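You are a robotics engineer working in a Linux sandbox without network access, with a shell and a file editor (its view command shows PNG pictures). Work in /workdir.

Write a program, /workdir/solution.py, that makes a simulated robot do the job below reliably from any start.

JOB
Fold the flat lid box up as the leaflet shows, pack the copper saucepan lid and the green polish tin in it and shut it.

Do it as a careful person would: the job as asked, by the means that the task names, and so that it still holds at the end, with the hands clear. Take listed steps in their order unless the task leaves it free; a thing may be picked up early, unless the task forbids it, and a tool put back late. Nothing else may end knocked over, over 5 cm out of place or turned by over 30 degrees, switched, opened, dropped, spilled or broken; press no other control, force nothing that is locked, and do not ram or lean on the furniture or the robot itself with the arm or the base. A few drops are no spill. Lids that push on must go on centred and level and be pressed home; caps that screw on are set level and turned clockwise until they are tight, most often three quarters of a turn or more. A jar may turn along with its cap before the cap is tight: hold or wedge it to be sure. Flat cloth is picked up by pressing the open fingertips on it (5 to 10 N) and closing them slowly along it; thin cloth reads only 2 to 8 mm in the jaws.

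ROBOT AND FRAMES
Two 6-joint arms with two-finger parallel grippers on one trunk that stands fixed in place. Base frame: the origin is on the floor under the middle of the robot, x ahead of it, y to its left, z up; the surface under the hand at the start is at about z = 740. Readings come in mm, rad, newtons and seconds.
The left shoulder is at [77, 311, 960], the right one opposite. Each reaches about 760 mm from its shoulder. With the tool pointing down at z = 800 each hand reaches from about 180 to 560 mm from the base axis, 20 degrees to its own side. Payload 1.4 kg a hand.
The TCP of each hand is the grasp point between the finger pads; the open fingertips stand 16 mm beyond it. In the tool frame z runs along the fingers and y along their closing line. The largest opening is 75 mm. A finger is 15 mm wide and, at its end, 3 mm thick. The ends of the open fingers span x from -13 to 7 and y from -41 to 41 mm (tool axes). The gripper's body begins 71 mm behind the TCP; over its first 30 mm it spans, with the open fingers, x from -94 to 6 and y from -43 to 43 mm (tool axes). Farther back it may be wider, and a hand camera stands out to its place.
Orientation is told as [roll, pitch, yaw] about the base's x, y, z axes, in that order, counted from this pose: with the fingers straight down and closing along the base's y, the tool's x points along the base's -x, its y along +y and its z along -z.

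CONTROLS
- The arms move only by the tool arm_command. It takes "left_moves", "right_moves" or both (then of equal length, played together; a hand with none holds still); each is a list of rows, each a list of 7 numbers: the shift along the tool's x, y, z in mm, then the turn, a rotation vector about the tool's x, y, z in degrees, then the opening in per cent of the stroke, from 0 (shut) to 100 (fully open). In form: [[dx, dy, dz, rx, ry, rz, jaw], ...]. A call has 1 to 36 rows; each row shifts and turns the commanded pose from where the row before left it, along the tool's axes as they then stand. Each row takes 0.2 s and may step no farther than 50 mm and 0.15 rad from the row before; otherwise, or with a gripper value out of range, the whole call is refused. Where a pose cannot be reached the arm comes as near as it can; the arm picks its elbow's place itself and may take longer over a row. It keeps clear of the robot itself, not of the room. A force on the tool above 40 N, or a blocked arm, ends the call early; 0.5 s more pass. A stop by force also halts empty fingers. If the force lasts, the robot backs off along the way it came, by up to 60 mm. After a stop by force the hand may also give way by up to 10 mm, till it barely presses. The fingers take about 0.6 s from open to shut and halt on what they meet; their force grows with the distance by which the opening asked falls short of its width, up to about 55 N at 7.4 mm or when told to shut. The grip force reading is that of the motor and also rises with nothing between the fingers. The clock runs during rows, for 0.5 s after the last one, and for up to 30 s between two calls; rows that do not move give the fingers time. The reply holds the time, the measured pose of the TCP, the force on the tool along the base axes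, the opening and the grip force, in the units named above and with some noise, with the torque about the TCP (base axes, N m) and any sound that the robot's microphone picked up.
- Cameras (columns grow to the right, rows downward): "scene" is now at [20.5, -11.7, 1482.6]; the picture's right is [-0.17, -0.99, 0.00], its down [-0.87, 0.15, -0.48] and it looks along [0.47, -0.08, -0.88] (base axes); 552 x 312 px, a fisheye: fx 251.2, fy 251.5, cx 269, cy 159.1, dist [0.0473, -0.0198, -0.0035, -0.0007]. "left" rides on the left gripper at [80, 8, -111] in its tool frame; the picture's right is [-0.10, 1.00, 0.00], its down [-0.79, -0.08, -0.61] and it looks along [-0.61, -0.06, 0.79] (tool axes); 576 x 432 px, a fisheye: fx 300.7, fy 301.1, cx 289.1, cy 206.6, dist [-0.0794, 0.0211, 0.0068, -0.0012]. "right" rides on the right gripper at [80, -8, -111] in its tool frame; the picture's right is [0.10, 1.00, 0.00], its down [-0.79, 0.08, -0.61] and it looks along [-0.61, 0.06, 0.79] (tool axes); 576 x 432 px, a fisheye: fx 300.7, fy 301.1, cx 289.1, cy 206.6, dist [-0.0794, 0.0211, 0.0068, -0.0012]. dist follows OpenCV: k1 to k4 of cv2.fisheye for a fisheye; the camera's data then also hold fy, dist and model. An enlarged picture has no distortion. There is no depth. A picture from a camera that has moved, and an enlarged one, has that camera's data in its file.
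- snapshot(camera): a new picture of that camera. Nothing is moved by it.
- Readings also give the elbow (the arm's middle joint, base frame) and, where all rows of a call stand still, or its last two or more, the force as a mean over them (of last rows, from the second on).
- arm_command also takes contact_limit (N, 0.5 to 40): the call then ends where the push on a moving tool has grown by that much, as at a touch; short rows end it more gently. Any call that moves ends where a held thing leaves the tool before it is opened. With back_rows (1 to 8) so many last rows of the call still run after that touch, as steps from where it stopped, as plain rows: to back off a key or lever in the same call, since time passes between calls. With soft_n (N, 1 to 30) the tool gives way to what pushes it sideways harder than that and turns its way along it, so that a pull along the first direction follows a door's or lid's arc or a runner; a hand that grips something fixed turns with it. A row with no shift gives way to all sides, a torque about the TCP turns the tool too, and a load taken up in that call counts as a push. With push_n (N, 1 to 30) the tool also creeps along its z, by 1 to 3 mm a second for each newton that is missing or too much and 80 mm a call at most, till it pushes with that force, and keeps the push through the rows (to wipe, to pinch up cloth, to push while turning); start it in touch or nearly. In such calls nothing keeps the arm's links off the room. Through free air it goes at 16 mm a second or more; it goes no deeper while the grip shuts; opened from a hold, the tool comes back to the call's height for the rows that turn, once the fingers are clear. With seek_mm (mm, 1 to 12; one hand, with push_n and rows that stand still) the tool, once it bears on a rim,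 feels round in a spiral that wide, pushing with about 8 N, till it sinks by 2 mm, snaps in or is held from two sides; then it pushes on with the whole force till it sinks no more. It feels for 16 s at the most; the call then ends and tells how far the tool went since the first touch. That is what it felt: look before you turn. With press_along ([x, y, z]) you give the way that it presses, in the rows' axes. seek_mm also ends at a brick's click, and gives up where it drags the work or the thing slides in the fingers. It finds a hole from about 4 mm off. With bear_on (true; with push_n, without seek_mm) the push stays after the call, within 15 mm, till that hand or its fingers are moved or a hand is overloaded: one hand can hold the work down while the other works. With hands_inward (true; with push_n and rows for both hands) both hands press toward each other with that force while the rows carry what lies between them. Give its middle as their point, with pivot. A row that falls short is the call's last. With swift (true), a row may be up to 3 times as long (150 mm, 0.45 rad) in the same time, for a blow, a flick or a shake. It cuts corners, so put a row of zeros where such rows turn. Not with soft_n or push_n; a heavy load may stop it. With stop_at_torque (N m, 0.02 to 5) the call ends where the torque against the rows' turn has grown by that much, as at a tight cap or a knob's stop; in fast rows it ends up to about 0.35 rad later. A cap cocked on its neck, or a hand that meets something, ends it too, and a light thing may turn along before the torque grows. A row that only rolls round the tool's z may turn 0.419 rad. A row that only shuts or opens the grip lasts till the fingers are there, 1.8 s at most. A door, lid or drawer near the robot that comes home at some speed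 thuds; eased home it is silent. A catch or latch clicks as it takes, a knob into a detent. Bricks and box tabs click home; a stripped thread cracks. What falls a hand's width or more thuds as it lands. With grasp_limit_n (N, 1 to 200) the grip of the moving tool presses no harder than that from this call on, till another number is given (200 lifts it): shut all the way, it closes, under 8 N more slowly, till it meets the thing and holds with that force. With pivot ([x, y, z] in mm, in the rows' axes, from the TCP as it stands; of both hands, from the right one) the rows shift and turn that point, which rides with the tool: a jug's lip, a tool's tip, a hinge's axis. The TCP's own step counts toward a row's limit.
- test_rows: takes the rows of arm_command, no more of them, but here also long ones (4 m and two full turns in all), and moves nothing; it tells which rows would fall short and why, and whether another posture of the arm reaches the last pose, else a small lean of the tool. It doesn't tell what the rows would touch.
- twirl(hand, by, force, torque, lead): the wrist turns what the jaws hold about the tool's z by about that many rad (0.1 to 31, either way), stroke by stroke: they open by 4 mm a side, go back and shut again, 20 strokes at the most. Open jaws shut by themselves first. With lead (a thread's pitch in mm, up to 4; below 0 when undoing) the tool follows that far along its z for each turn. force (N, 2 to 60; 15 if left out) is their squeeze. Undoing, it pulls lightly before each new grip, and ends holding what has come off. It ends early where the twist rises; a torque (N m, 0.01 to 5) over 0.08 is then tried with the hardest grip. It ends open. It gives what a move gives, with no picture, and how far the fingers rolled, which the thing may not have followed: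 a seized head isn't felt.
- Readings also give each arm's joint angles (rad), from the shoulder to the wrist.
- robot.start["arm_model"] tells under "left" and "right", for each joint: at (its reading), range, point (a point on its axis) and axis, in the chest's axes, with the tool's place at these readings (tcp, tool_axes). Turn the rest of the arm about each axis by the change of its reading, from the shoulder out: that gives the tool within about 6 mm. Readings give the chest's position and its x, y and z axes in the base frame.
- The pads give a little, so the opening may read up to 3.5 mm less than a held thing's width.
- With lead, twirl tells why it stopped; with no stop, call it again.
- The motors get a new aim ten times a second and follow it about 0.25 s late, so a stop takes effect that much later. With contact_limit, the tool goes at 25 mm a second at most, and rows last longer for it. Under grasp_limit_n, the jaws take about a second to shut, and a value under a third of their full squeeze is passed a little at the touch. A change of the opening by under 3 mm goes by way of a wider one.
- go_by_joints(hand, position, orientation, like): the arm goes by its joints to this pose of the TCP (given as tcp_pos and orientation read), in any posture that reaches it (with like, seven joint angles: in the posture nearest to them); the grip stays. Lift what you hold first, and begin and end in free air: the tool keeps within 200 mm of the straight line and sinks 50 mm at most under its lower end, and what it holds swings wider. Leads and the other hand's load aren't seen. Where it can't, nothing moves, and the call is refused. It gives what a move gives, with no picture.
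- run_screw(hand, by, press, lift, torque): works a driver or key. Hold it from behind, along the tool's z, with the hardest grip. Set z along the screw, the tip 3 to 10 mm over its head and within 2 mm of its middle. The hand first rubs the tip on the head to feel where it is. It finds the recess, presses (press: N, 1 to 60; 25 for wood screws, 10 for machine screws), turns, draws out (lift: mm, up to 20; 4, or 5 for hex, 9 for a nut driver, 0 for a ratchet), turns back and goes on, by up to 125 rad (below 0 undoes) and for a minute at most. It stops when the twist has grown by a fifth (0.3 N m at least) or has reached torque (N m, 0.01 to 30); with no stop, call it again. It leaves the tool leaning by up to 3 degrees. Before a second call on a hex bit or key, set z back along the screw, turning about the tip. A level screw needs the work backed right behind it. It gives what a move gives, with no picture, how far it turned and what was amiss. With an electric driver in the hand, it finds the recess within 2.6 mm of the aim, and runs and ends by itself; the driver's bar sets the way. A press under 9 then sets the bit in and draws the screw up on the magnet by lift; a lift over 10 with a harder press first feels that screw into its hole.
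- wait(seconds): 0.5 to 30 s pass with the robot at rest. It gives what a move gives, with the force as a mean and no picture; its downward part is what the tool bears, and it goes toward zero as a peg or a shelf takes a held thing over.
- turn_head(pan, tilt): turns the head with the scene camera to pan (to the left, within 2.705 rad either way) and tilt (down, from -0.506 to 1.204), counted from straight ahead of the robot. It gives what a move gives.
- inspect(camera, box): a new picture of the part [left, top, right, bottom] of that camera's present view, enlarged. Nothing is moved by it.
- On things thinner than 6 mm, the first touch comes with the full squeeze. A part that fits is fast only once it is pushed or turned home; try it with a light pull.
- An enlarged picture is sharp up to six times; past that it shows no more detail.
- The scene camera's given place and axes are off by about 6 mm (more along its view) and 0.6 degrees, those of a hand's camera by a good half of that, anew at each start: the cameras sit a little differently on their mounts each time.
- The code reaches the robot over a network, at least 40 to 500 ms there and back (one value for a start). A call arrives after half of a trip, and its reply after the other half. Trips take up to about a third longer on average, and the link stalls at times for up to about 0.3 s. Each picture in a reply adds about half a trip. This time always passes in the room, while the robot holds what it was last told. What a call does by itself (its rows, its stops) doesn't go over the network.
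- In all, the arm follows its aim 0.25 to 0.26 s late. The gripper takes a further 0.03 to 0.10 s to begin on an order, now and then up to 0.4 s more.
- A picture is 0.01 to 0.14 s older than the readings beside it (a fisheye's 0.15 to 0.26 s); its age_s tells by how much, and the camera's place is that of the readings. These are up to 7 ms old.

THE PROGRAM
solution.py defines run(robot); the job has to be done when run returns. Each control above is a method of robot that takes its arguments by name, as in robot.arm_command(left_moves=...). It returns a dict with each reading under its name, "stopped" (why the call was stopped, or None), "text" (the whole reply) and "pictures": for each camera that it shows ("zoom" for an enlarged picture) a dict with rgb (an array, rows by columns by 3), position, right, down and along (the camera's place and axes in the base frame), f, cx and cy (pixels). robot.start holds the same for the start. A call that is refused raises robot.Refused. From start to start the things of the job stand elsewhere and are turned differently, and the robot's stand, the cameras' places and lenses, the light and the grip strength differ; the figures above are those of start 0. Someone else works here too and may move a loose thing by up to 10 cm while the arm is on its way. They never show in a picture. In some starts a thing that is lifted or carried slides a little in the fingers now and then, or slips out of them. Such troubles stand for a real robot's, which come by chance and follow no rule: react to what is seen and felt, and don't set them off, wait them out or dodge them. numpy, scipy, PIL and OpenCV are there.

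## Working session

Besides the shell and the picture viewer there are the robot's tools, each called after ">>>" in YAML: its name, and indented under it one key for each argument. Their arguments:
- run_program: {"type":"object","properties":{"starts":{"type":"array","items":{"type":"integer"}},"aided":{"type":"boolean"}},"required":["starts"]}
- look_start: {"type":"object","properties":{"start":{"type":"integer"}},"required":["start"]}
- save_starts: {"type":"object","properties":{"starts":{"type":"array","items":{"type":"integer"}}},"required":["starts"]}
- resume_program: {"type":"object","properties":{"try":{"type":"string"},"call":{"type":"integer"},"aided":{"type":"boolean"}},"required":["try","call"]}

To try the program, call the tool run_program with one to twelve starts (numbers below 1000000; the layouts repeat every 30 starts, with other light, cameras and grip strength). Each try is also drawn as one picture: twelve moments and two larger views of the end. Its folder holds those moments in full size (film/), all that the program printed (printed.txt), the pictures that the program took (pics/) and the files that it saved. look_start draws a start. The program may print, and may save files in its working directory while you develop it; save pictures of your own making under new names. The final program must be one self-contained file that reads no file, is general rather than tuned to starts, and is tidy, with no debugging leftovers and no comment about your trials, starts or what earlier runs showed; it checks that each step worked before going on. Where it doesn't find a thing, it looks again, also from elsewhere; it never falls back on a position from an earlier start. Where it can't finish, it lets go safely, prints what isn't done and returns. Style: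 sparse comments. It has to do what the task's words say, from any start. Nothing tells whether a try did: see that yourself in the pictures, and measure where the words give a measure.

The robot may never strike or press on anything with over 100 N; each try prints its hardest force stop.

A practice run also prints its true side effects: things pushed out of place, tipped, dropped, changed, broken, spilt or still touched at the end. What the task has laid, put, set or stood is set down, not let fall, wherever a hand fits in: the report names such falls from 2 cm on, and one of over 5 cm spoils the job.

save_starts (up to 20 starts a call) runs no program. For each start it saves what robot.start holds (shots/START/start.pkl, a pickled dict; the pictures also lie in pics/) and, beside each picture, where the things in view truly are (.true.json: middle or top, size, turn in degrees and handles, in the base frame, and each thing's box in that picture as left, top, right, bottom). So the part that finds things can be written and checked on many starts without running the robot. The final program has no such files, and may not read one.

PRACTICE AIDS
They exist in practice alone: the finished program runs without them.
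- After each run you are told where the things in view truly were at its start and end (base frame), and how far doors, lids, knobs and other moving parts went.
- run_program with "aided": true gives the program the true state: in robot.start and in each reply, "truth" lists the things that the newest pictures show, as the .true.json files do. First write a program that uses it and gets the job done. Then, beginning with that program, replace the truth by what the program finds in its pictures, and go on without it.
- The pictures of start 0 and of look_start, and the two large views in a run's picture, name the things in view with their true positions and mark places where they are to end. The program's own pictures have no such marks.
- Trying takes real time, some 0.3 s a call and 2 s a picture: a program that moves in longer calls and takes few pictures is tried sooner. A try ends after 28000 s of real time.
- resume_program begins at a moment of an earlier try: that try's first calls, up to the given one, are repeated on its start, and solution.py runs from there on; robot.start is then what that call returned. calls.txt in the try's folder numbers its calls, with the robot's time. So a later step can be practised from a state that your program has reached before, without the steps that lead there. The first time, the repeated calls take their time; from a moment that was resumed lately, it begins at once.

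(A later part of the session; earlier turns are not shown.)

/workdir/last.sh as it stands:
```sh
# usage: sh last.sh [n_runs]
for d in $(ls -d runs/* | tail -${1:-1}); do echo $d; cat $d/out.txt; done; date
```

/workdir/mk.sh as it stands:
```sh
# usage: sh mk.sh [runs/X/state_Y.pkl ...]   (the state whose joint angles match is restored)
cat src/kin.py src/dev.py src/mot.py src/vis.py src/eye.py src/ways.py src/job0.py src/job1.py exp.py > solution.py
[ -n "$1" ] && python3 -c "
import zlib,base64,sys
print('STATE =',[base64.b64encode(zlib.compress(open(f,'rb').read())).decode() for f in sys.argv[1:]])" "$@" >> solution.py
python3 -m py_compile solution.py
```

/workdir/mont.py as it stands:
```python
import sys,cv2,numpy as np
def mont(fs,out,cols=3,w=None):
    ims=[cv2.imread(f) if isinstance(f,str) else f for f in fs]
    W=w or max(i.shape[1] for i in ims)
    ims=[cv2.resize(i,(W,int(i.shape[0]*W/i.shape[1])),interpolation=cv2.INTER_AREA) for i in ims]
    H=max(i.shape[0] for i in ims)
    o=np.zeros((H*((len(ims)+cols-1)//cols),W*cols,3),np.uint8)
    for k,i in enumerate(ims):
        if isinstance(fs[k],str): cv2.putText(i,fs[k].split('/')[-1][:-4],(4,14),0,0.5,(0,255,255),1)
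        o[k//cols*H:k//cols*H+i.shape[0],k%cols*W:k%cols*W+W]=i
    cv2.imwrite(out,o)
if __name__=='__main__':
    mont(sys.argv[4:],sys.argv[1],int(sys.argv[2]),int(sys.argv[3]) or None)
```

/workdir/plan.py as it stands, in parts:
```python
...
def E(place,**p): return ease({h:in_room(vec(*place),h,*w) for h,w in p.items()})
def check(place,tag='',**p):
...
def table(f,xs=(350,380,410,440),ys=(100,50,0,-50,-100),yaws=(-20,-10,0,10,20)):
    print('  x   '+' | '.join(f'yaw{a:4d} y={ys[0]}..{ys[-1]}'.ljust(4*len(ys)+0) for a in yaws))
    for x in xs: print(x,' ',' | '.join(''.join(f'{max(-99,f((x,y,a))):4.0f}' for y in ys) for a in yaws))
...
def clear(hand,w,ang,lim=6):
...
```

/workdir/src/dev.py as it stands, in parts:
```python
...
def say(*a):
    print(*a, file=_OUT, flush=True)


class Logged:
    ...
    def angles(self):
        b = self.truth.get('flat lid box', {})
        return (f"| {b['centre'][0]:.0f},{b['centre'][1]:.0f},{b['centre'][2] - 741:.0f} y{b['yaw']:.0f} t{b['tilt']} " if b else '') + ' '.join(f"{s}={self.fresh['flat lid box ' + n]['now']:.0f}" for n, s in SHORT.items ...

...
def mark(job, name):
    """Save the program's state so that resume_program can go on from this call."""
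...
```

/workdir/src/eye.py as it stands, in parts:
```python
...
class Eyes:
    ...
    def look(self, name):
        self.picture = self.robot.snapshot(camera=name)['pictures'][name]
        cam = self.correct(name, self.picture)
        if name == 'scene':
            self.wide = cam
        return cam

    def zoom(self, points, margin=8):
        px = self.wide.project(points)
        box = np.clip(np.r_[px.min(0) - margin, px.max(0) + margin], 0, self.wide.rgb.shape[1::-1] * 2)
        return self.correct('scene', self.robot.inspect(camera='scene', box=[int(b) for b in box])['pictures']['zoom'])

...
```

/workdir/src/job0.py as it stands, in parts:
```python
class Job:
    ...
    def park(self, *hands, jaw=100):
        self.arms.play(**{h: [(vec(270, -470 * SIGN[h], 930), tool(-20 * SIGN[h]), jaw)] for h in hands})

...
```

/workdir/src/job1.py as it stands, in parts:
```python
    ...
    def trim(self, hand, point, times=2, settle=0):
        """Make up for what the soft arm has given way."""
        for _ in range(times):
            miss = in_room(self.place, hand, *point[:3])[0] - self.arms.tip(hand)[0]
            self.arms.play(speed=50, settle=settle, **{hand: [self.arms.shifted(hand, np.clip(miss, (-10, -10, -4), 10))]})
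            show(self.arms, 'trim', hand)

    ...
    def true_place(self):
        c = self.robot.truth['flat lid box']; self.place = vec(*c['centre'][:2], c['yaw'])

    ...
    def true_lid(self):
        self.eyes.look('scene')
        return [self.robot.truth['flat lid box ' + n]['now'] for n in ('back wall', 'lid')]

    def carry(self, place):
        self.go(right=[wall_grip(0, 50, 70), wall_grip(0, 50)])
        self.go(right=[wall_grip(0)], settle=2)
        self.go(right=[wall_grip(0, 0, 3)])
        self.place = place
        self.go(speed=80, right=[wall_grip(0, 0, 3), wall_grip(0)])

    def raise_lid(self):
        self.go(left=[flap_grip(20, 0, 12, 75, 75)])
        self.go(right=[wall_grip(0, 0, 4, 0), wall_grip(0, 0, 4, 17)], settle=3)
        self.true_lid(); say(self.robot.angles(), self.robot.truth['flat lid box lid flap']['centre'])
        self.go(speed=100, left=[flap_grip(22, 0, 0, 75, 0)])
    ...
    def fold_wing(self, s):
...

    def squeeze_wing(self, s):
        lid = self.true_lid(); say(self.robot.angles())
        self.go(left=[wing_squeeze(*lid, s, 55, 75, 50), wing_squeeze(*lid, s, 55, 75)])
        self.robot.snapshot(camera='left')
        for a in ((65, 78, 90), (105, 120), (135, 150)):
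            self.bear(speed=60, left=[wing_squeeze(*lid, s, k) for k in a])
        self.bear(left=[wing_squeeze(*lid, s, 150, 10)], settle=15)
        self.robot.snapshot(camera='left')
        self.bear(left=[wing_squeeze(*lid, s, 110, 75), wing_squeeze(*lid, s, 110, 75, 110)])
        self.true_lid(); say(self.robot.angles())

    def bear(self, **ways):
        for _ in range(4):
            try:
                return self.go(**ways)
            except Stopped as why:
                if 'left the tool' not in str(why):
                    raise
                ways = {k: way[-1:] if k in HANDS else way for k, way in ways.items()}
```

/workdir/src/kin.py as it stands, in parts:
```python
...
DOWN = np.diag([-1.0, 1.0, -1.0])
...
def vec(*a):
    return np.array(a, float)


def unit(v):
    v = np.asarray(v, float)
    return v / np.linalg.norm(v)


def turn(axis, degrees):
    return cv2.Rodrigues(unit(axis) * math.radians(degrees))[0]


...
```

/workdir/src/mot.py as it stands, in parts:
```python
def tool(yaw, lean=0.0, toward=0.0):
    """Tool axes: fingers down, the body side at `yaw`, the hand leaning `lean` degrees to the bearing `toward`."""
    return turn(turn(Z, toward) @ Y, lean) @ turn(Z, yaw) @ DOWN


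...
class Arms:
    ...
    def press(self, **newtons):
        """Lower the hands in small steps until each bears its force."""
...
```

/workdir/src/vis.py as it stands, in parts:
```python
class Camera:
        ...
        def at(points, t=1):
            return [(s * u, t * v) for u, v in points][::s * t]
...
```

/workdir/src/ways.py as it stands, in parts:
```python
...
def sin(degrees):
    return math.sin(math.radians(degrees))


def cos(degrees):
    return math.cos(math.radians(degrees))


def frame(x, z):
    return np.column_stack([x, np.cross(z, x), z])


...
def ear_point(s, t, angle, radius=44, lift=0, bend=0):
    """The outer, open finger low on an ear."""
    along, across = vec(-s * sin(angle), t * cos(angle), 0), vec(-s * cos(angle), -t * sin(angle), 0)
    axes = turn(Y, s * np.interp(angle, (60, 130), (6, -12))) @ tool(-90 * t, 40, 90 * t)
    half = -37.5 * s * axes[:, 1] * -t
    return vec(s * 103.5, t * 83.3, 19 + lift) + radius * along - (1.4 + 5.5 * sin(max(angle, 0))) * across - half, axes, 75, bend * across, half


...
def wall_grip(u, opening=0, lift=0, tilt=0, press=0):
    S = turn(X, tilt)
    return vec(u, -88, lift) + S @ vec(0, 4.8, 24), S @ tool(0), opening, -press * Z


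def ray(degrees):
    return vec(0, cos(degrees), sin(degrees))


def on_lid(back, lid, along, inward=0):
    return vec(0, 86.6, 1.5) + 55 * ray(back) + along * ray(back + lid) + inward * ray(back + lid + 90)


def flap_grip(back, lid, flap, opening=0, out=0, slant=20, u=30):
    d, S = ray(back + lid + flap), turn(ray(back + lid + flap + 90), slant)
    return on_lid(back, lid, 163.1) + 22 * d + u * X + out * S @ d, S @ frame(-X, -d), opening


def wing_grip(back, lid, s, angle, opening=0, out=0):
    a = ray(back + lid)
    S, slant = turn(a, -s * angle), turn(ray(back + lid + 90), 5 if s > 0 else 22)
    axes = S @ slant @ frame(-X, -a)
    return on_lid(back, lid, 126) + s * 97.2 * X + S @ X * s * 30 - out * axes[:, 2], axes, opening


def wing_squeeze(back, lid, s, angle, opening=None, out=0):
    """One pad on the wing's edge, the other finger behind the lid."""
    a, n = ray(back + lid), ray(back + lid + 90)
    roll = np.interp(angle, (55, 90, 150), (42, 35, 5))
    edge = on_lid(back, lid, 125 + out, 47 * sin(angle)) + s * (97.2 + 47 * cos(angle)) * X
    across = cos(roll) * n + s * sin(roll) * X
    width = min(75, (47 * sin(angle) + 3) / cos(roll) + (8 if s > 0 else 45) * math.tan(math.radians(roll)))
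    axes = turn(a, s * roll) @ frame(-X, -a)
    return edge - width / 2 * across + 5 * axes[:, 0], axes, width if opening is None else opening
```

```bash
cd /workdir
python3 - <<'EOF'
s=open('src/ways.py').read()
i=s.index('def wing_squeeze')
s=s[:i]+'''def wing_squeeze(back, lid, s, inset, roll, opening, behind=0, out=0, shut=False):
    """One fingertip behind the lid, `inset` from the wing's crease, the other on the wing's outer face."""
    a, n = ray(back + lid), ray(back + lid + 90)
    axes = turn(a, s * roll) @ turn(n, 0 if s > 0 else 32) @ frame(-X, -a)
    corner = on_lid(back, lid, (125 if s > 0 else 112) + out, -1.4 - behind) + s * (97.2 - inset) * X
    return corner + opening / 2 * (cos(roll) * n + s * sin(roll) * X) - 7 * s * axes[:, 0], axes, 0 if shut else opening
'''
open('src/ways.py','w').write(s)
s=open('src/job1.py').read()
i=s.index('    def squeeze_wing'); j=s.index('    def bear')
s=s[:i]+'''    def squeeze_wing(self, s):
        lid = vec(*self.true_lid()) + 2; say(self.robot.angles())

        def point(*how, **more):
            return wing_squeeze(*lid, s, *how, **more)
        self.go(left=[point(-5, 45, 75, 30, 55), point(-5, 45, 75, 30), point(10, 45, 75), point(10, 45, 52)])
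        self.go(speed=60, left=[point(55, 45, 52)])
        self.robot.snapshot(camera='left')
        self.bear(grasp_limit_n=20, left=[point(55, 45, 35, shut=True)], settle=4)
        self.bear(left=[point(55, 30, 25, shut=True), point(55, 12, 14, shut=True)], settle=15)
        self.robot.snapshot(camera='left')
        self.bear(grasp_limit_n=200, left=[point(45, 25, 75), point(25, 30, 75, 10), point(25, 30, 75, 10, 60)])
        self.true_lid(); say(self.robot.angles())

    def crease_back_ears(self):
        for s in (1, -1):
            def point(*how, **more):
                return ear_point(s, 1, *how, **more)
            self.go(speed=120, left=[point(50, lift=70), point(50)] + [point(a, bend=a / 70) for a in (75, 100, 120, 140, 155)])
            self.trim('left', point(165), 2, 7)
            self.go(left=[point(135), point(100), point(70), point(70, lift=70)])

'''+s[j:]
open('src/job1.py','w').write(s)
EOF
cat > f2.py <<'EOF'
exec(open('plan.py').read())
G=dict(xs=(370,400,430,460),ys=(60,30,0,-30,-60),yaws=(0,5,10,15))
def T(tag,ws,right=wall_grip(0)):
    print(tag); table(lambda P: min(E(P,left=w,right=right) for w in ws),**G)
L=(36,22)
for s,n in ((1,'wing+'),(-1,'wing-')):
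    T(n,[wing_squeeze(*L,s,*k) for k in ((-5,45,75,30,55),(-5,45,75,30),(55,45,52),(55,12,14),(25,30,75,10,60))])
    for k,a in (((-5,45,75,30),66),((10,45,52),66),((42,45,52),93),((42,45,33),135),((42,12,14),165)): print(k,clear('left',wing_squeeze(*L,s,*k),{'back':L[0],'lid':L[1],n:a}))
EOF
python3 f2.py
cat > exp.py <<'EOF'


def go(job, a, robot):
    job.true_place()
    job.park('left')
    job.go(right=[(vec(-60, -83, 95), tool(0, 20, 180), 50)])
    job.carry(vec(410, -15, 8))
    job.true_lid(); job.true_place()
    job.crease_back_ears()
    mark(job, 'carried')
    job.raise_lid()
    mark(job, 'raised')
    job.fold_wing(1)
    mark(job, 'wing')
    job.squeeze_wing(1)
    job.fold_wing(-1)
    mark(job, 'wing2')
    job.squeeze_wing(-1)
EOF
sh mk.sh runs/040_start21/state_end.pkl
```

```text
wing+
  x   yaw   0 y=60..-60    | yaw   5 y=60..-60    | yaw  10 y=60..-60    | yaw  15 y=60..-60   
370    -16  -2   8  16  23 |   10  20  29  36  43 |   27  36  44  52  59 |   40  48  57  64  72
400    -32 -28 -24 -20  -7 |  -10   4  14  23  30 |   16  26  35  43  50 |   33  42  51  58  65
430    -48 -41 -35 -30 -27 |  -27 -24 -20  -6   6 |   -2  11  22  30  38 |   10  26  41  50  57
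460    -76 -69 -63 -58 -55 |  -47 -39 -32 -26 -22 |  -23 -19 -12   6  11 |  -15   0  14  27  38
(-5, 45, 75, 30) 
(10, 45, 52) lid/B(x5,z13):1 flap/B(x-1,z-27):3 flap/body(x-5,z-76):4
(42, 45, 52) lid/B(x5,z13):1 flap/B(x-1,z-27):3 flap/body(x-5,z-76):-7 wing+/A(x4,z6):-4
(42, 45, 33) lid/A(x-23,z-14):1 lid/B(x5,z13):1 flap/A(x-17,z-27):5 flap/B(x-1,z-27):3 flap/body(x-5,z-76):-5 wing+/A(x-7,z6):1
(42, 12, 14) lid/A(x-33,z-27):4 lid/B(x5,z13):0 flap/A(x-25,z-27):4 flap/B(x-1,z-27):1 flap/body(x-5,z-76):-4 wing+/A(x5,z13):1
wing-
  x   yaw   0 y=60..-60    | yaw   5 y=60..-60    | yaw  10 y=60..-60    | yaw  15 y=60..-60   
370    -35 -35 -35 -35 -35 |  -35 -35 -35 -35 -35 |  -35 -35 -35 -35 -35 |  -35 -35 -35 -35 -35
400    -11 -11 -11 -11 -11 |  -35 -35 -35 -35 -35 |  -35 -35 -35 -35 -35 |  -35 -35 -35 -35 -35
430     19  19  19  19  19 |   -9  -9  -9  -9  -9 |  -34 -34 -34 -34 -34 |  -35 -35 -35 -35 -35
460      9  25  38  48  45 |    1  16  21  21  21 |   -7  -5  -5  -5  -5 |  -28 -28 -28 -28 -28
(-5, 45, 75, 30) 
(10, 45, 52) lid/B(x-33,z-27):-2 flap/B(x-65,z-57):-11 flap/body(x-57,z-76):-1
(42, 45, 52) lid/B(x-33,z-27):-2 flap/B(x-65,z-57):-11 flap/body(x-57,z-76):-6 wing-/A(x-15,z-3):-4
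(42, 45, 33) lid/A(x-1,z-27):1 lid/B(x-33,z-27):-2 flap/A(x-14,z-42):4 flap/B(x-65,z-57):-11 flap/body(x-57,z-76):-8 wing-/A(x-17,z-14):1
(42, 12, 14) lid/A(x-3,z-42):4 lid/B(x-33,z-27):-0 flap/A(x-3,z-42):4 flap/B(x-65,z-57):-2 flap/body(x-44,z-105):-7 wing-/A(x-7,z13):0
```

```bash
cd /workdir && python3 - <<'EOF'
s=open('src/job1.py').read()
s=s.replace('''        self.go(right=[wall_grip(0)], settle=2)
        self.go(right=[wall_grip(0, 0, 3)])
        self.place = place
        self.go(speed=80, right=[wall_grip(0, 0, 3), wall_grip(0)])
''','''        self.go(right=[wall_grip(0)], settle=2)
        self.shift(place)

    def shift(self, place):
        self.go(right=[wall_grip(0, 0, 3)])
        self.place = place
        self.go(speed=80, right=[wall_grip(0, 0, 3), wall_grip(0), wall_grip(0, press=6), wall_grip(0, press=14)])
        self.true_lid(); self.true_place()
''')
open('src/job1.py','w').write(s)
EOF
sed -i 's/    job.fold_wing(-1)/    job.shift(vec(410, -15, -6))\n    job.fold_wing(-1)/; s/vec(410, -15, 8)/vec(410, -15, 10)/' exp.py; sh mk.sh runs/040_start21/state_end.pkl
```

```text
(no output)
```

>>> resume_program:
  try: "040_start21"
  call: 161
  aided: true

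```text
start 21: the program ran to its end; ended at 412 s after 60 calls; force stops 0; side effects: lid box front is still touched; lid box inner is still touched; picture: runs/042_start21/film.png
truly, at the start (base frame, mm): flat lid box middle [379.0, -1.0, 741.0], turned -12.0 degrees; copper saucepan lid middle [353.0, 476.0, 755.0], turned -112.0 degrees; flat lid box inside top [380.0, 1.0, 743.0], turned -12.0 degrees; green polish tin middle [512.0, -229.0, 749.0], turned -179.0 degrees; flat lid box inner wall middle [344.0, -173.0, 741.0], turned to -0.0 degrees (shut 90.0, open 0.0); flat lid box wall top middle [350.0, -143.0, 741.0], turned to -0.0 degrees (shut 90.0, open 0.0); flat lid box left lid wing middle [309.0, 245.0, 741.0], turned to 0.0 degrees (shut 90.0, open 0.0); flat lid box lid flap middle [445.0, 320.0, 741.0], turned to 0.0 degrees (shut 90.0, open 0.0); flat lid box front wall middle [357.0, -113.0, 741.0], turned to -0.0 degrees (shut 90.0, open 0.0); flat lid box left front ear middle [230.0, -85.0, 741.0], turned to -0.0 degrees (shut 90.0, open 0.0); flat lid box right front ear middle [483.0, -137.0, 741.0], turned to -0.0 degrees (shut 90.0, open 0.0); flat lid box lid middle [424.0, 218.0, 741.0], turned to 0.0 degrees (shut 90.0, open 0.0); flat lid box left back ear middle [276.0, 135.0, 741.0], turned to 0.0 degrees (shut 90.0, open 0.0)
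truly, at the end (base frame, mm): flat lid box middle [418.0, -17.0, 741.0], turned -11.0 degrees; copper saucepan lid middle [353.0, 476.0, 755.0], turned -112.0 degrees; flat lid box inside top [418.0, -15.0, 743.0], turned -11.0 degrees; green polish tin middle [512.0, -229.0, 749.0], turned -179.0 degrees; flat lid box inner wall middle [402.0, -95.0, 770.0], turned to 93.5 degrees (shut 90.0, open 0.0); flat lid box front wall middle [401.0, -102.0, 769.0], turned to 90.3 degrees (shut 90.0, open 0.0); flat lid box wall top middle [402.0, -98.0, 797.0], turned to 87.0 degrees (shut 90.0, open 0.0); flat lid box left front ear middle [331.0, -85.0, 769.0], turned to 89.9 degrees (shut 90.0, open 0.0); flat lid box left lid wing middle [351.0, 189.0, 834.0], turned to 65.6 degrees (shut 90.0, open 0.0); flat lid box right side middle [518.0, -37.0, 769.0], turned to 89.1 degrees (shut 90.0, open 0.0); flat lid box left side middle [318.0, 3.0, 769.0], turned to 89.1 degrees (shut 90.0, open 0.0); flat lid box lid flap middle [473.0, 258.0, 882.0], turned to -9.2 degrees (shut 90.0, open 0.0); flat lid box right back ear middle [505.0, 47.0, 769.0], turned to 96.8 degrees (shut 90.0, open 0.0); flat lid box lid middle [457.0, 178.0, 817.0], turned to 17.5 degrees (shut 90.0, open 0.0); flat lid box left back ear middle [363.0, 79.0, 769.0], turned to 89.7 degrees (shut 90.0, open 0.0); flat lid box back wall middle [440.0, 93.0, 752.0], turned to 23.4 degrees (shut 90.0, open 0.0)
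truly, parts that move: flat lid box inner wall turns from 90 (shut) to 0 (open) degrees: -0 at the start, -0 to 110.2 on the way, 93.5 at the end; flat lid box wall top turns from 90 (shut) to 0 (open) degrees: -0 at the start, -0 to 87.4 on the way, 87 at the end; flat lid box left lid wing turns from 90 (shut) to 0 (open) degrees: 0 at the start, 0 to 117.3 on the way, 65.6 at the end; flat lid box lid flap turns from 90 (shut) to 0 (open) degrees: 0 at the start, -22 to 1.3 on the way, -9.2 at the end; flat lid box front wall turns from 90 (shut) to 0 (open) degrees: -0 at the start, -0 to 90.4 on the way, 90.3 at the end; flat lid box left front ear turns from 90 (shut) to 0 (open) degrees: -0 at the start, -0 to 90 on the way, 89.9 at the end; flat lid box right front ear turns from 90 (shut) to 0 (open) degrees: -0 at the start, -0 to 90 on the way, 90 at the end; flat lid box lid turns from 90 (shut) to 0 (open) degrees: 0 at the start, -1.1 to 41.8 on the way, 17.5 at the end
```

```bash
cd /workdir && sh last.sh | cut -c1-200 | grep -v '^|'; d=$(ls -d runs/* | tail -1); python3 mont.py pics/a.png 3 500 $(ls $d/pics/*left.png | tail -6)
```

```text
runs/042_start21
164  r at [-60.7 -83.6 93.2] o49.9 g0 err [-1 -1 -2] F [1 0 -4]  | 404,6,1 y-4 t0 S-=89 S+=89 FE+=90 BE-=70 BE+=73 FW=90 WT=87 IW=92
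165  r at [ 2.6 -84.6 26.9] o49.9 g0 err [3 -1 3] F [0 -1 3]  |
166  r at [ 2 -84.6 25.9] o8.6 g55 err [2 -1 2] F [-2 -1 1]  | 404,6,0 IW=93
167  r at [ 1.9 -84.3 26.7] o8.6 g55 err [2 -1 -0] F [5 3 -1]  | 404,6,1
168  r at [ 1.6 -85.8 23.8] o8.6 g55 err [0 1 11] F [4 3 16]  | 409,-14,1 y10 IW=94
171  l at [40.6 48.5 15.5] o74.6 g0 err [-10 3 -0] F [-5 7 10] gap32 | 410,-16,0 y9 BE+=156
172 trim l at [49.2 40.1 14.8] o74.8 g0 err [-11 -2 3] F [-6 7 12] gap26 | BE+=169
173 trim l at [50.3 41.1 13.1] o74.6 g0 err [-12 -5 5] F [-6 6 18] gap28 |
174  l at [27.3 105 90.9] o74.6 g0 err [3 -2 -0] F [-0 -1 -3]  | BE+=97
175  l at [-37.3 43 15.6] o74.8 g0 err [16 -2 3] F [4 4 6] gap43 | BE-=145
176 trim l at [-43.2 37.2 14.2] o74.8 g0 err [21 -6 6] F [4 3 6] gap49 | BE-=153
177 trim l at [-47.5 36.6 13.1] o74.8 g1 err [26 -12 8] F [5 1 4] gap60 | BE-=157
178  l at [-26.3 104.5 92.1] o74.6 g0 err [1 -2 1] F [1 0 -4]  | y10 BE-=90
== MARK carried call 178 time 325.0 | 410,-16,0 y10 t0 S-=89 S+=89 FE+=90 BE-=90 BE+=97 FW=90 WT=87 IW=94
179  l at [ 5.1 371.4 125.6] o74.6 g0 err [1 -1 0] F [-2 -4 2]  |
180  r at [ 2.9 -88.1 26.9] o8.6 g55 err [-0 -4 -1] F [5 1 -2]  | 407,-21,24 t15 BW=-2
182  l at [34.7 313.9 92.6] o74.6 g0 err [2 -2 1] F [-3 -2 4]  |
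183  r at [ 2.5 -84.8 24.4] o8.6 g55 err [0 2 8] F [0 -0 11]  | 407,-13,1 t0 LID=7
184  l at [33.5 306.1 92.1] o2.2 g55 err [2 -2 1] F [0 1 1]  | 407,-13,2 t1 LID=11 FL=-2
185  l at [35.9 61.6 231.5] o2.2 g55 err [4 -6 2] F [1 -1 3] gap16 | 407,-14,0 t0 BW=63 LID=42
187  l at [35.7 238.3 183.9] o2.2 g55 err [5 -2 2] F [1 -1 1]  | 408,-13,1 t1 LID=18
188  l at [16 267.8 220.1] o75.0 g0 err [2 0 0] F [-0 -1 -3]  | 408,-13,0 t0 BW=25
== MARK raised call 188 time 347.0 | 408,-13,0 y10 t0 S-=89 S+=89 FE+=90 BE-=90 BE+=97 FW=90 WT=87 IW=94 BW=25 LID=18
190  l at [131.2 227.1 114.3] o75.0 g0 err [3 -2 5] F [-0 1 3]  |
191  l at [131.1 227.5 112.6] o2.2 g55 err [3 -1 3] F [0 0 2]  | BW=26 LID=17
192  l at [81.9 210.6 130.1] o2.0 g55 err [-1 -2 2] F [-0 1 -1]  | 408,-14,0 BW=22 LID=20 W+=117
194  l at [111.5 250.2 160.1] o20.0 g0 err [2 -1 0] F [-1 -1 -2]  | BW=23 LID=18 W+=65
== MARK wing call 194 time 362.1 | 408,-14,0 y10 t0 S-=89 S+=89 BE+=97 FW=90 WT=87 IW=94 BW=23 LID=18 W+=65
196  l at [118.6 214.2 123.5] o52.0 g0 err [5 -2 2] F [6 1 -2]  | 406,-15,0 BW=26 LID=19
197  l at [92.3 211.7 122.2] o52.1 g0 err [8 -2 0] F [8 2 -2]  | 402,-17,0 y13 BW=27 LID=20 W+=76
199  l at [92 214.7 118.7] o27.2 g2 err [8 -3 1] F [4 1 -0]  | 401,-18,0 y14 FE-=90 FE+=90 BE-=90 W+=90
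200  l at [101.8 216.3 117 ] o0.0 g19 err [14 -2 1] F [6 1 0]  | 396,-21,0 y16 W+=75
202  l at [128.1 246.8 168.5] o74.6 g0 err [2 -3 0] F [0 0 -2]  | 398,-19,0 y14 LID=17 W+=65
204  r at [ 3.5 -85.1 27 ] o8.6 g55 err [-2 -3 0] F [-4 -1 0]  | 402,-16,1 y11
205  r at [ 3 -85.8 23.6] o8.6 g55 err [-5 1 10] F [-4 -2 16]  | 401,-15,0 y-4 LID=15
208  l at [-123.7 227.4 115.1] o74.6 g0 err [3 -1 4] F [-0 0 2]  |
209  l at [-124.4 229 112.4] o2.2 g55 err [4 0 1] F [-1 2 3]  | 402,-15,0 LID=18
210  l at [-87.5 246.8 85.9] o2.2 g55 err [-0 3 -4] F [-3 -1 1]  | y-5 LID=9 W-=117 FL=-22
212  l at [-122.6 231.7 173.1] o20.2 g0 err [0 -0 -2] F [0 -1 -2]  | 402,-16,0 LID=18 W-=66 FL=-9
== MARK wing2 call 212 time 396.5 | 402,-16,0 y-5 t0 S-=89 S+=89 FE-=90 FE+=90 BE-=90 BE+=97 FW=90 WT=87 IW=94 LID=18 W-=66 FL=-9
214  l at [-130.2 188.1 119.6] o51.8 g0 err [0 -2 1] F [-5 -3 2]  | 408,-18,0 y-8 LID=24
215  l at [-124.2 176.1 119.6] o51.5 g0 err [-2 -2 1] F [-11 2 4]  | 422,-19,0 y-15 LID=32 FL=-14
217  l at [-115.2 183.5 115.4] o19.2 g0 err [-0 -2 1] F [-4 2 -1]  | 423,-19,0 y-14 BW=28 LID=25 W+=65 FL=-9
218  l at [-107.7 188 111.8] o0.0 g42 err [-2 -2 -1] F [-5 1 -3]  | 422,-19,0 BW=26 LID=24 W-=84 FL=-15
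220  l at [-136.2 217.3 166.1] o74.6 g0 err [4 1 -1] F [1 -0 -3]  | 418,-17,0 y-11 BW=23 LID=18 W-=66 FL=-9
== MARK end call 221 time 412.1 | 418,-17,0 y-11 t0 S-=89 S+=89 BE-=90 BE+=97 FW=90 WT=87 IW=94 BW=23 LID=18 W-=66 W+=65 FL=-9
real time 194.16844701766968 calls 221
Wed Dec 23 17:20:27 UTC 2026
```

View /workdir/pics/a.png

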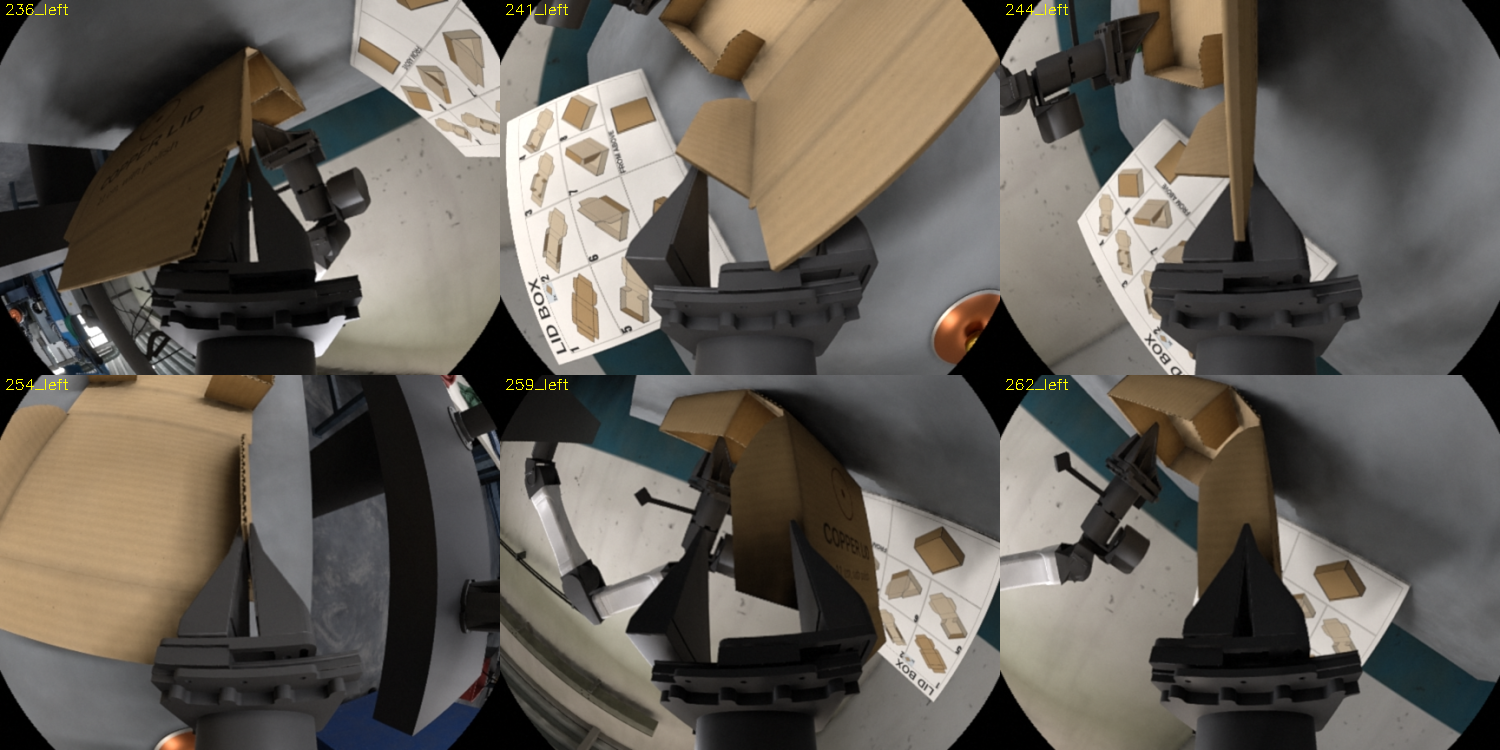

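```bash
cd /workdir && python3 - <<'EOF'
s=open('src/ways.py').read()
i=s.index('def wing_grip')
s=s[:i]+'''def wing_grip(back, lid, s, angle, opening=0, out=0, body=1, slant=0):
    """The tool along the wing's crease, its body toward the wing's edge (1) or toward the crease (-1)."""
    a = ray(back + lid)
    S = turn(a, -s * angle)
    axes = S @ turn(ray(back + lid + 90), -s * slant) @ frame(-s * body * X, -a)
    return on_lid(back, lid, 126) + s * 97.2 * X + S @ X * s * 33 - out * axes[:, 2], axes, opening
'''
open('src/ways.py','w').write(s)
EOF
cat > f2.py <<'EOF'
exec(open('plan.py').read())
def T(tag,ws,right=wall_grip(0),**G):
    print(tag); table(lambda P: min(E(P,left=w,right=right) for w in ws),xs=(370,400,430,460),ys=(60,30,0,-30,-60),**G)
L=(25,18)
for sl in (0,12):
  T(f'far {sl}',[wing_grip(*L,1,10,75,45,1,sl),wing_grip(*L,1,10,0,0,1,sl),wing_grip(18,10,1,160,0,0,1,sl)],yaws=(10,20,25,30))
T('near1',[wing_grip(*L,-1,0,75,45,-1,22),wing_grip(20,12,-1,105,0,0,-1,22)],yaws=(-5,0,5,10))
for sl in (0,-12):
  T(f'near2 {sl}',[wing_grip(*L,-1,75,40,45,1,sl),wing_grip(*L,-1,75,0,0,1,sl),wing_grip(*L,-1,160,0,0,1,sl)],yaws=(0,5,10,15))
for sl in (0,12,-12):
  for a in (75,120,140,155): print(sl,a,clear('left',wing_grip(*L,1,a,3,0,1,sl),{'back':L[0],'lid':L[1],'wing+':a}))
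for a in (75,160): check((410,-30,5),left=wing_grip(*L,-1,a))
EOF
python3 f2.py
```

```text
far 0
  x   yaw  10 y=60..-60    | yaw  20 y=60..-60    | yaw  25 y=60..-60    | yaw  30 y=60..-60   
370    -91 -99 -99 -99 -79 |  -99 -99 -99 -67 -32 |  -99 -99 -82 -42  -6 |  -99 -99 -60 -15 -10
400    -99 -99 -99 -99 -75 |  -99 -99 -89 -58 -29 |  -99 -99 -68 -34  -4 |  -99 -81 -44  -8   4
430    -99 -99 -99 -95 -73 |  -99 -99 -79 -52 -27 |  -99 -86 -57 -28  -3 |  -95 -64 -32  -4  18
460    -99 -99 -99 -91 -70 |  -99 -95 -71 -47 -25 |  -99 -74 -48 -24  -2 |  -79 -51 -24  -0  17
far 12
  x   yaw  10 y=60..-60    | yaw  20 y=60..-60    | yaw  25 y=60..-60    | yaw  30 y=60..-60   
370    -99 -99 -79 -53 -29 |  -99 -75 -44 -15   9 |  -93 -58 -24  -4  -8 |  -79 -39 -14 -22 -22
400    -99 -95 -72 -49 -28 |  -88 -62 -35 -11   9 |  -73 -44 -16   8   6 |  -55 -23  -3  -8  -9
430    -99 -87 -66 -46 -27 |  -75 -52 -29  -9   9 |  -58 -33 -10  10  20 |  -39 -14   9   6   5
460    -99 -80 -61 -51 -45 |  -65 -44 -25  -7   8 |  -47 -26  -6  11  23 |  -38 -23  -8   5  17
near1
  x   yaw  -5 y=60..-60    | yaw   0 y=60..-60    | yaw   5 y=60..-60    | yaw  10 y=60..-60   
370      9   9   9   9   9 |    9   9   9   9   9 |   -1  -1  -1  -1  -1 |  -27 -27 -27 -27 -27
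400     10  10  10  10  10 |    9   9   9   9   9 |    9   9   9   9   9 |    1   1   1   1   1
430     22  22  22  22  22 |   10  10  10  10  10 |    9   9   9   9   9 |    9   9   9   9   6
460     17  33  44  44  44 |    9  22  22  22  22 |    1  10  10  10  10 |   -7   8   9   9   7
near2 0
  x   yaw   0 y=60..-60    | yaw   5 y=60..-60    | yaw  10 y=60..-60    | yaw  15 y=60..-60   
370    -53 -35 -12  14  41 |  -44 -21   8  24  24 |  -32  -3   3   3   3 |  -18  -3  -3  -3  -3
400    -45 -27  -7  16  40 |  -33 -12  13  40  50 |  -19   7  25  25  25 |   -1   5   5   5   5
430    -38 -22  -3  17  38 |  -25  -5  17  40  63 |   -9  15  41  52  52 |   10  26  28  28  28
460    -32 -17   0  18  37 |  -18   0  20  41  53 |   -7   8  22  35  45 |  -15   0  14  27  38
near2 -12
  x   yaw   0 y=60..-60    | yaw   5 y=60..-60    | yaw  10 y=60..-60    | yaw  15 y=60..-60   
370    -86 -72 -55 -32  -3 |  -81 -65 -42 -12  -8 |  -75 -55 -25 -24 -24 |  -70 -43 -24 -24 -24
400    -78 -65 -48 -27  -1 |  -71 -55 -33  -5  21 |  -63 -42 -13  -5  -5 |  -52 -24 -24 -24 -24
430    -72 -59 -42 -22   1 |  -63 -46 -25   0  29 |  -52 -31  -4  24  24 |  -38 -10  -1  -1  -1
460    -66 -53 -37 -19   3 |  -55 -39 -19   4  30 |  -42 -21   4  32  45 |  -25   0  14  27  28
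0 75 wing+/A(x-3,z6):0 wing+/B(x-7,z13):0
0 120 flap/body(x-5,z-76):4 wing+/A(x-1,z13):0 wing+/B(x1,z6):0
0 140 flap/A(x-5,z-57):1 flap/body(x-5,z-76):-6 wing+/A(x5,z13):0 wing+/B(x-10,z6):0
0 155 lid/A(x-1,z-27):-0 flap/A(x-5,z-57):-9 flap/body(x-31,z-76):-6 wing+/A(x-7,z13):0 wing+/B(x5,z13):0
12 75 wing+/A(x2,z13):0 wing+/B(x2,z13):0
12 120 wing+/A(x4,z6):0 wing+/B(x-3,z6):0
12 140 flap/body(x-5,z-76):-1 wing+/A(x-1,z13):0 wing+/B(x-7,z13):0
12 155 lid/A(x-1,z-27):2 flap/A(x-5,z-57):-3 flap/body(x-31,z-76):-8 wing+/A(x4,z6):0 wing+/B(x5,z13):0
-12 75 wing+/A(x-4,z13):0 wing+/B(x5,z13):0
-12 120 flap/A(x-5,z-57):-0 flap/body(x-5,z-76):-7 wing+/A(x-7,z6):0 wing+/B(x3,z-3):0
-12 140 lid/A(x-1,z-27):1 flap/A(x-5,z-57):-9 flap/body(x-5,z-76):-6 wing+/A(x-3,z6):0 wing+/B(x-3,z6):0
-12 155 lid/A(x-1,z-27):-3 flap/A(x-3,z-42):-11 flap/body(x-5,z-76):-7 wing+/A(x-4,z13):0 wing+/B(x4,z6):0
 l q[ -8 -11 143  35 135  86.] lim32 spare295 low147 minx186 ease65
 l q[  2  15 125  37 137  16.] lim41 spare224 low141 minx242 ease60
```

```bash
cd /workdir
python3 - <<'EOF'
s=open('src/ways.py').read()
i=s.index('def wing_grip')
s=s[:i]+'''def wing_grip(back, lid, s, angle, opening=0, out=0):
    a = ray(back + lid)
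    S = turn(a, -s * angle)
    axes = S @ turn(ray(back + lid + 90), 5 if s > 0 else 26) @ frame(-X, -a)
    return on_lid(back, lid, 126) + s * 97.2 * X + S @ X * s * 31 - out * axes[:, 2], axes, opening


def back_push(v, w=62, push=0):
    return vec(-60, v, w), tool(-48, 60, 132), 0, -push * Y


def rim_hold(swing, opening=75, lift=0, press=0):
    """The lower finger on the far side's top edge; the upper one swings in on the wing."""
    axes = tool(0, 50, -90) @ turn(Z, swing)
    half = opening / 2 * axes[:, 1]
    return vec(102, -25, 58 + lift) + half, axes, opening, -press * Z, -half


def lid_hold(back, lid, inset=63, behind=0, push=0, depth=36):
    """One finger on the lid near its hinge, the other on the near wing."""
    a, n = ray(back + lid), ray(back + lid + 90)
    across = (depth * n + 30 * a - math.sqrt(75 ** 2 - 30 ** 2 - depth ** 2) * X) / 75
    z = n + np.interp(back + lid, (74, 120), (-0.55, 0)) * a
    z = unit(z - X * (z @ across) / across[0])
    half = 37.5 * across
    return on_lid(back, lid, 38, -3 - behind) + (inset - 97.2) * X + half, frame(np.cross(-across, z), z), 75, push * n, -half


def flap_hold(gape, inset, above=0, push=0, roll=28):
    """One finger on top of the lid, the other on the flap."""
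    axes = tool(0, roll - gape, -90)
    half = -37.5 * axes[:, 1]
    return on_lid(90, 90 - gape, 163.1 - inset, -1.4 - above) + half, axes, 75, push * Y, half


def backstop(away=0, lift=0, push=0):
    return vec(0, 94 + away, 35 + lift), tool(-90, 42, 90), 0, -push * Y
'''
open('src/ways.py','w').write(s)
EOF
cat > f2.py <<'EOF'
exec(open('plan.py').read())
def T(tag,ws,yaws=(-20,-10,0,10)):
    print(tag); table(lambda P: min(E(P,left=l,right=r) for l,r in ws),xs=(350,380,410,440),ys=(60,30,0,-30,-60),yaws=yaws)
A={'wing+':65,'wing-':65,'flap':62,'back ear+':92,'back ear-':92}
T('push',[(back_push(v),rim_hold(30)) for v in (230,88)])
T('C',[(lid_hold(52,20,30,20),rim_hold(30)),(lid_hold(90,32),rim_hold(-5,58)),(lid_hold(90,58),rim_hold(-5,25)),(lid_hold(90,62,depth=5),rim_hold(-5,25))])
T('tuck',[(backstop(),flap_hold(g,d)) for g,d in ((32,30),(25,78),(12,78))])
for v,b,l in ((230,25,18),(178,25,18),(150,40,28),(120,60,25),(90,90,20)): print(v,clear('left',back_push(v),{**A,'back':b,'lid':l}))
for k,w in (((52,20,30,20),65),((52,20,30),65),((82,28),98),((90,40),98),((90,58),90)): print(k,clear('left',lid_hold(*k),{**A,'back':k[0],'lid':k[1],'wing-':w}))
for k,b,l,w in (((30,),82,28,65),((30,),90,32,65),((-5,68),86,29,100),((-5,58),90,32,100),((-8,38),90,45,100),((-10,25),90,53,92)): print(k,rim_hold(*k)[0]*2-vec(102,-25,58),clear('right',rim_hold(*k),{**A,'back':b,'lid':l,'wing+':w},12))
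for k,f in (((32,30),62),((25,78),110),((12,78),110)): print(k,clear('right',flap_hold(*k),{**A,'back':90,'lid':90-k[0],'flap':f,'wing+':90,'wing-':90}))
print(clear('left',backstop(),{**A,'back':90,'lid':60}))
EOF
python3 f2.py
```

```text
push
  x   yaw -20 y=60..-60    | yaw -10 y=60..-60    | yaw   0 y=60..-60    | yaw  10 y=60..-60   
350     33  30  31  35  41 |    8  10  14  21  21 |   -8  -3  -3  -9 -10 |  -35 -35 -35 -39 -35
380     47  45  46  49  55 |   23  24  28  33  36 |    5  10  10   5   4 |  -22 -22 -23 -23 -22
410     59  60  61  64  69 |   38  38  41  47  51 |   17  23  23  19  18 |  -27 -20 -14 -10  -8
440     59  60  63  67  72 |   34  40  44  46  46 |  -12  -5  -1   2   3 |  -56 -49 -44 -40 -38
C
  x   yaw -20 y=60..-60    | yaw -10 y=60..-60    | yaw   0 y=60..-60    | yaw  10 y=60..-60   
350    -13   3  27  20  18 |    7  16  18  21  30 |   -8  -8  -8 -15 -33 |  -35 -61 -99 -99 -99
380     -9   7  26  20  18 |   17  22  18  21  31 |   13  19  17   4  -7 |  -22 -22 -64 -74 -68
410    -13   5  25  20  18 |   27  20  18  21  30 |   17  20  29  28  12 |  -27 -20 -29 -40 -40
440    -22  -4  23  20  18 |   25  19  18  21  29 |  -12  -5  -1   2   3 |  -56 -49 -44 -40 -38
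tuck
  x   yaw -20 y=60..-60    | yaw -10 y=60..-60    | yaw   0 y=60..-60    | yaw  10 y=60..-60   
350     33  42  42  42  42 |   32  39  42  42  42 |   28  36  42  42  42 |   24  33  41  42  42
380     26  34  40  42  42 |   22  31  38  42  42 |   17  27  35  41  42 |   10  23  32  39  42
410     14  24  32  38  42 |    7  20  28  35  40 |   -5  14  24  32  38 |  -18   6  20  29  35
440    -11  10  21  28  34 |  -20   1  15  24  30 |  -19 -19   8  19  27 |  -29 -17  -4  13  23
230 lid/A(x-36,z-42):-7 lid/B(x-48,z-42):-8 lid/body(x-31,z-76):6 flap/A(x-50,z-57):-8 flap/B(x-48,z-42):-8 flap/body(x-83,z-76):-1 wing-/A(x-35,z-57):-7
178 lid/A(x-1,z-27):-9 lid/B(x-9,z-27):-9 lid/body(x-31,z-76):-9 flap/body(x-31,z-76):-6 wing-/A(x-20,z-57):-13 wing-/B(x-5,z-57):-4 wing-/body(x-31,z-76):-12
150 lid/A(x-50,z-57):-13 lid/B(x-65,z-57):-9 lid/body(x-83,z-76):-14 flap/body(x-82,z-100):-8 wing-/A(x-50,z-57):-10 wing-/body(x-83,z-76):-14
120 lid/A(x-65,z-57):-1 lid/B(x-7,z13):1 lid/body(x-83,z-76):-2 wing-/A(x-65,z-57):1 wing-/body(x-83,z-76):-3
90 back/A(x5,z13):3 back/B(x5,z13):6 lid/A(x-7,z13):3 lid/B(x-7,z13):5
(52, 20, 30, 20) 
(52, 20, 30) lid/B(x-7,z13):1
(82, 28) lid/A(x-33,z-27):1 lid/B(x5,z13):3 wing-/A(x-7,z13):-3
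(90, 40) lid/A(x-23,z-14):2 lid/B(x5,z13):2 wing-/A(x-7,z13):-3
(90, 58) lid/A(x-23,z-14):2 lid/B(x5,z13):2 side-/A(x5,z13):4 wing-/A(x-10,z6):-4
(30,) [140.  17. 108.] side+/A(x-1,z13):-2
(30,) [140.  17. 108.] side+/A(x-1,z13):-2
(-5, 68) [ 96.  19. 110.] side+/A(x2,z13):-1 wing+/B(x5,z13):-2
(-5, 58) [ 97.  12. 102.] side+/A(x2,z13):-1 wing+/B(x5,z13):-2
(-8, 38) [97. -1. 87.] flap/body(x-5,z-76):2 side+/A(x2,z13):-1 wing+/B(x-3,z-42):-4
(-10, 25) [98. -9. 77.] lid/body(x-5,z-76):9 flap/B(x-5,z-57):5 flap/body(x-5,z-76):-1 side+/A(x2,z13):-2 wing+/B(x-3,z-42):-9
(32, 30) lid/B(x-7,z13):2
(25, 78) lid/A(x-23,z-14):5 lid/B(x-7,z13):2 flap/A(x-7,z13):-0
(12, 78) top/A(x-10,z6):5 inner/A(x-10,z6):5 lid/A(x-23,z-14):5 lid/B(x-7,z13):2 flap/A(x-7,z13):-1
back/A(x-7,z13):1 back/B(x-7,z13):1 lid/A(x-15,z-3):4 lid/B(x-15,z-3):4
```

```bash
cd /workdir && python3 - <<'EOF'
s=open('src/ways.py').read()
i=s.index('def back_push'); j=s.index('def rim_hold')
s=s[:i]+'''def back_push(back, lid, along, behind=0, push=0):
    return on_lid(back, lid, along, -5 - behind) - 20 * X, tool(-80, 60, 100), 0, push * ray(back + lid + 90)


'''+s[j:]
open('src/ways.py','w').write(s)
s=open('src/job1.py').read()
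i=s.index('    def squeeze_wing'); j=s.index('    def crease_back_ears')
s=s[:i]+'''    def fold_flap(self):
        lid = vec(*self.true_lid())
        low = vec(20, 10)

        def point(*how):
            return flap_grip(*how, slant=30, u=10)
        self.go(left=[point(*lid, 0, 75, 70), point(*lid, 0, 75)])
        self.go(left=[point(*lid, 0)], settle=2)
        self.go(left=[point(*(lid + (low - lid) * k), 112 * k) for k in (0.2, 0.4, 0.6, 0.8, 1)], settle=15)
        self.go(left=[point(*lid, 85), point(*lid, 62), point(*lid, 62, 30), point(*lid, 62, 30, 45)])

    def let_go_wall(self):
        self.go(right=[wall_grip(0), wall_grip(0, 50), wall_grip(0, 50, 70)])

    def close_lid(self):
        back, lid = self.true_lid(); self.true_place()
        self.go(right=[rim_hold(30, lift=w) for w in (50, 12, 4, 0)] + [rim_hold(30, press=n) for n in (4, 8, 11)], left=[back_push(back, lid, 230, 0), back_push(back, lid, 200, 35), back_push(back, lid, 145, 35)])
        self.go(speed=100, left=[back_push(*k) for k in ((back, lid, 145), (38, 28, 140), (48, 35, 130), (55, 33, 80, 0, 1), (65, 28, 35, 0, 2))])
        self.go(speed=60, left=[back_push(*k) for k in ((78, 24, 15, 0, 3.5), (90, 22, 10, 0, 5))])
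        self.trim('left', back_push(93, 22, 10), 2, 7)
        self.true_lid(); say(self.robot.angles())
        self.go(left=[back_push(70, 20, 20), back_push(52, 20, 38, 20), lid_hold(52, 20, 30, 20)])
        self.true_lid(); self.true_place()
        mark(self, 'creased')

    def wings_in(self):
        self.go(speed=60, left=[lid_hold(52, 20, 32), lid_hold(66, 24, 42, push=1.5), lid_hold(80, 28, 50, push=3)])
        self.go(speed=60, left=[lid_hold(86, 29, 63, push=3)], right=[rim_hold(-7, 68, press=11)])
        self.eyes.look('scene'); self.eyes.zoom(self.round_box())
        for lid, opening, push in ((34, 56, 4), (42, 43, 6), (50, 32, 8)):
            self.bear(speed=30, left=[lid_hold(90, lid, push=push)], right=[rim_hold(-7, opening, press=11)])
            self.eyes.look('scene'); self.eyes.zoom(self.round_box())
        self.bear(speed=30, left=[lid_hold(90, 58, push=9, depth=25)], right=[rim_hold(30, 32, press=11)])
        self.bear(speed=30, left=[lid_hold(90, 62, 55, push=9, depth=5)])
        self.go(left=[lid_hold(90, 60, 55, 40, depth=5)], right=[rim_hold(30, 32), rim_hold(30, 32, 12)])
        self.eyes.look('scene'); self.eyes.zoom(self.round_box())

    def round_box(self):
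        return np.array([self.at(u, v, w, DOWN)[0] for u in (-130, 130) for v in (-110, 130) for w in (0, 200)])

'''+s[j:]
open('src/job1.py','w').write(s)
EOF
cat > f2.py <<'EOF'
exec(open('plan.py').read())
def T(tag,ws,yaws=(-20,-10,0,10)):
    print(tag); table(lambda P: min(E(P,left=l,right=r) for l,r in ws),xs=(350,380,410,440),ys=(60,30,0,-30,-60),yaws=yaws)
A={'wing+':65,'wing-':65,'flap':62,'back ear+':92,'back ear-':92}
K=((23,18,230,0),(23,18,200,35),(23,18,145,35),(23,18,145),(38,28,140),(48,35,130),(55,33,80),(65,28,35),(90,22,10))
T('push',[(back_push(*k),rim_hold(30)) for k in K])
for k in K: print(k,clear('left',back_push(*k),{**A,'back':k[0],'lid':k[1]}),end=' '); check((418,-17,-11),left=back_push(*k))
EOF
python3 f2.py
cat > exp.py <<'EOF'


def go(job, a, robot):
    job.true_place()
    job.shift(vec(410, -15, -8))
    job.fold_flap()
    job.let_go_wall()
    mark(job, 'flap')
    job.close_lid()
    job.wings_in()
EOF
sh mk.sh runs/042_start21/state_end.pkl
```

```text
push
  x   yaw -20 y=60..-60    | yaw -10 y=60..-60    | yaw   0 y=60..-60    | yaw  10 y=60..-60   
350    -70 -55 -42 -31 -19 |  -51 -42 -31 -17  -2 |  -45 -34 -20  -3  19 |  -42 -29 -12  12  29
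380    -99 -76 -57 -42 -28 |  -45 -36 -25 -12   3 |  -37 -25 -11   6  27 |  -29 -15   3  20  23
410    -95 -91 -86 -72 -48 |  -49 -34 -21  -8   7 |  -29 -18  -3  14  33 |  -27 -20 -14 -10  -8
440    -92 -88 -83 -76 -69 |  -67 -46 -29 -13   4 |  -22 -10  -1   2   3 |  -56 -49 -44 -40 -38
(23, 18, 230, 0)   l q[ 18  46  67  97 145 125.] lim-9 spare55 low142 minx373 ease-18
(23, 18, 200, 35)   l q[ 18  49  73  88 145 125.] lim-7 spare67 low96 minx374 ease-14
(23, 18, 145, 35)   l q[ 13  46  86  71 147 117.] lim1 spare99 low60 minx366 ease3
(23, 18, 145) lid/A(x-7,z6):-4 lid/B(x-7,z6):-4 flap/A(x-11,z-3):-5 flap/B(x-15,z-3):-5  l q[ 10  40  89  69 148 111.] lim7 spare108 low87 minx361 ease14
(38, 28, 140) lid/A(x-15,z-3):-2 lid/B(x-7,z13):-2 flap/A(x-15,z-3):-2 flap/B(x-15,z-3):-1  l q[  2  29  95  61 150  95.] lim23 spare125 low134 minx350 ease48
(48, 35, 130) lid/A(x-7,z13):-0 lid/B(x-7,z13):0  l q[ -6  23 101  48 150  81.] lim28 spare143 low143 minx341 ease59
(55, 33, 80) lid/A(x-7,z13):0 lid/B(x-7,z13):1  l q[ -8  26 108  33 149  76.] lim29 spare166 low99 minx338 ease60
(65, 28, 35) lid/A(x-7,z13):1 lid/B(x-7,z13):2  l q[-10  30 113  21 149  72.] lim29 spare181 low59 minx335 ease61
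(90, 22, 10) lid/A(x-7,z13):3 lid/B(x-7,z13):4  l q[-14  33 116  10 147  65.] lim31 spare191 low40 minx330 ease64
```

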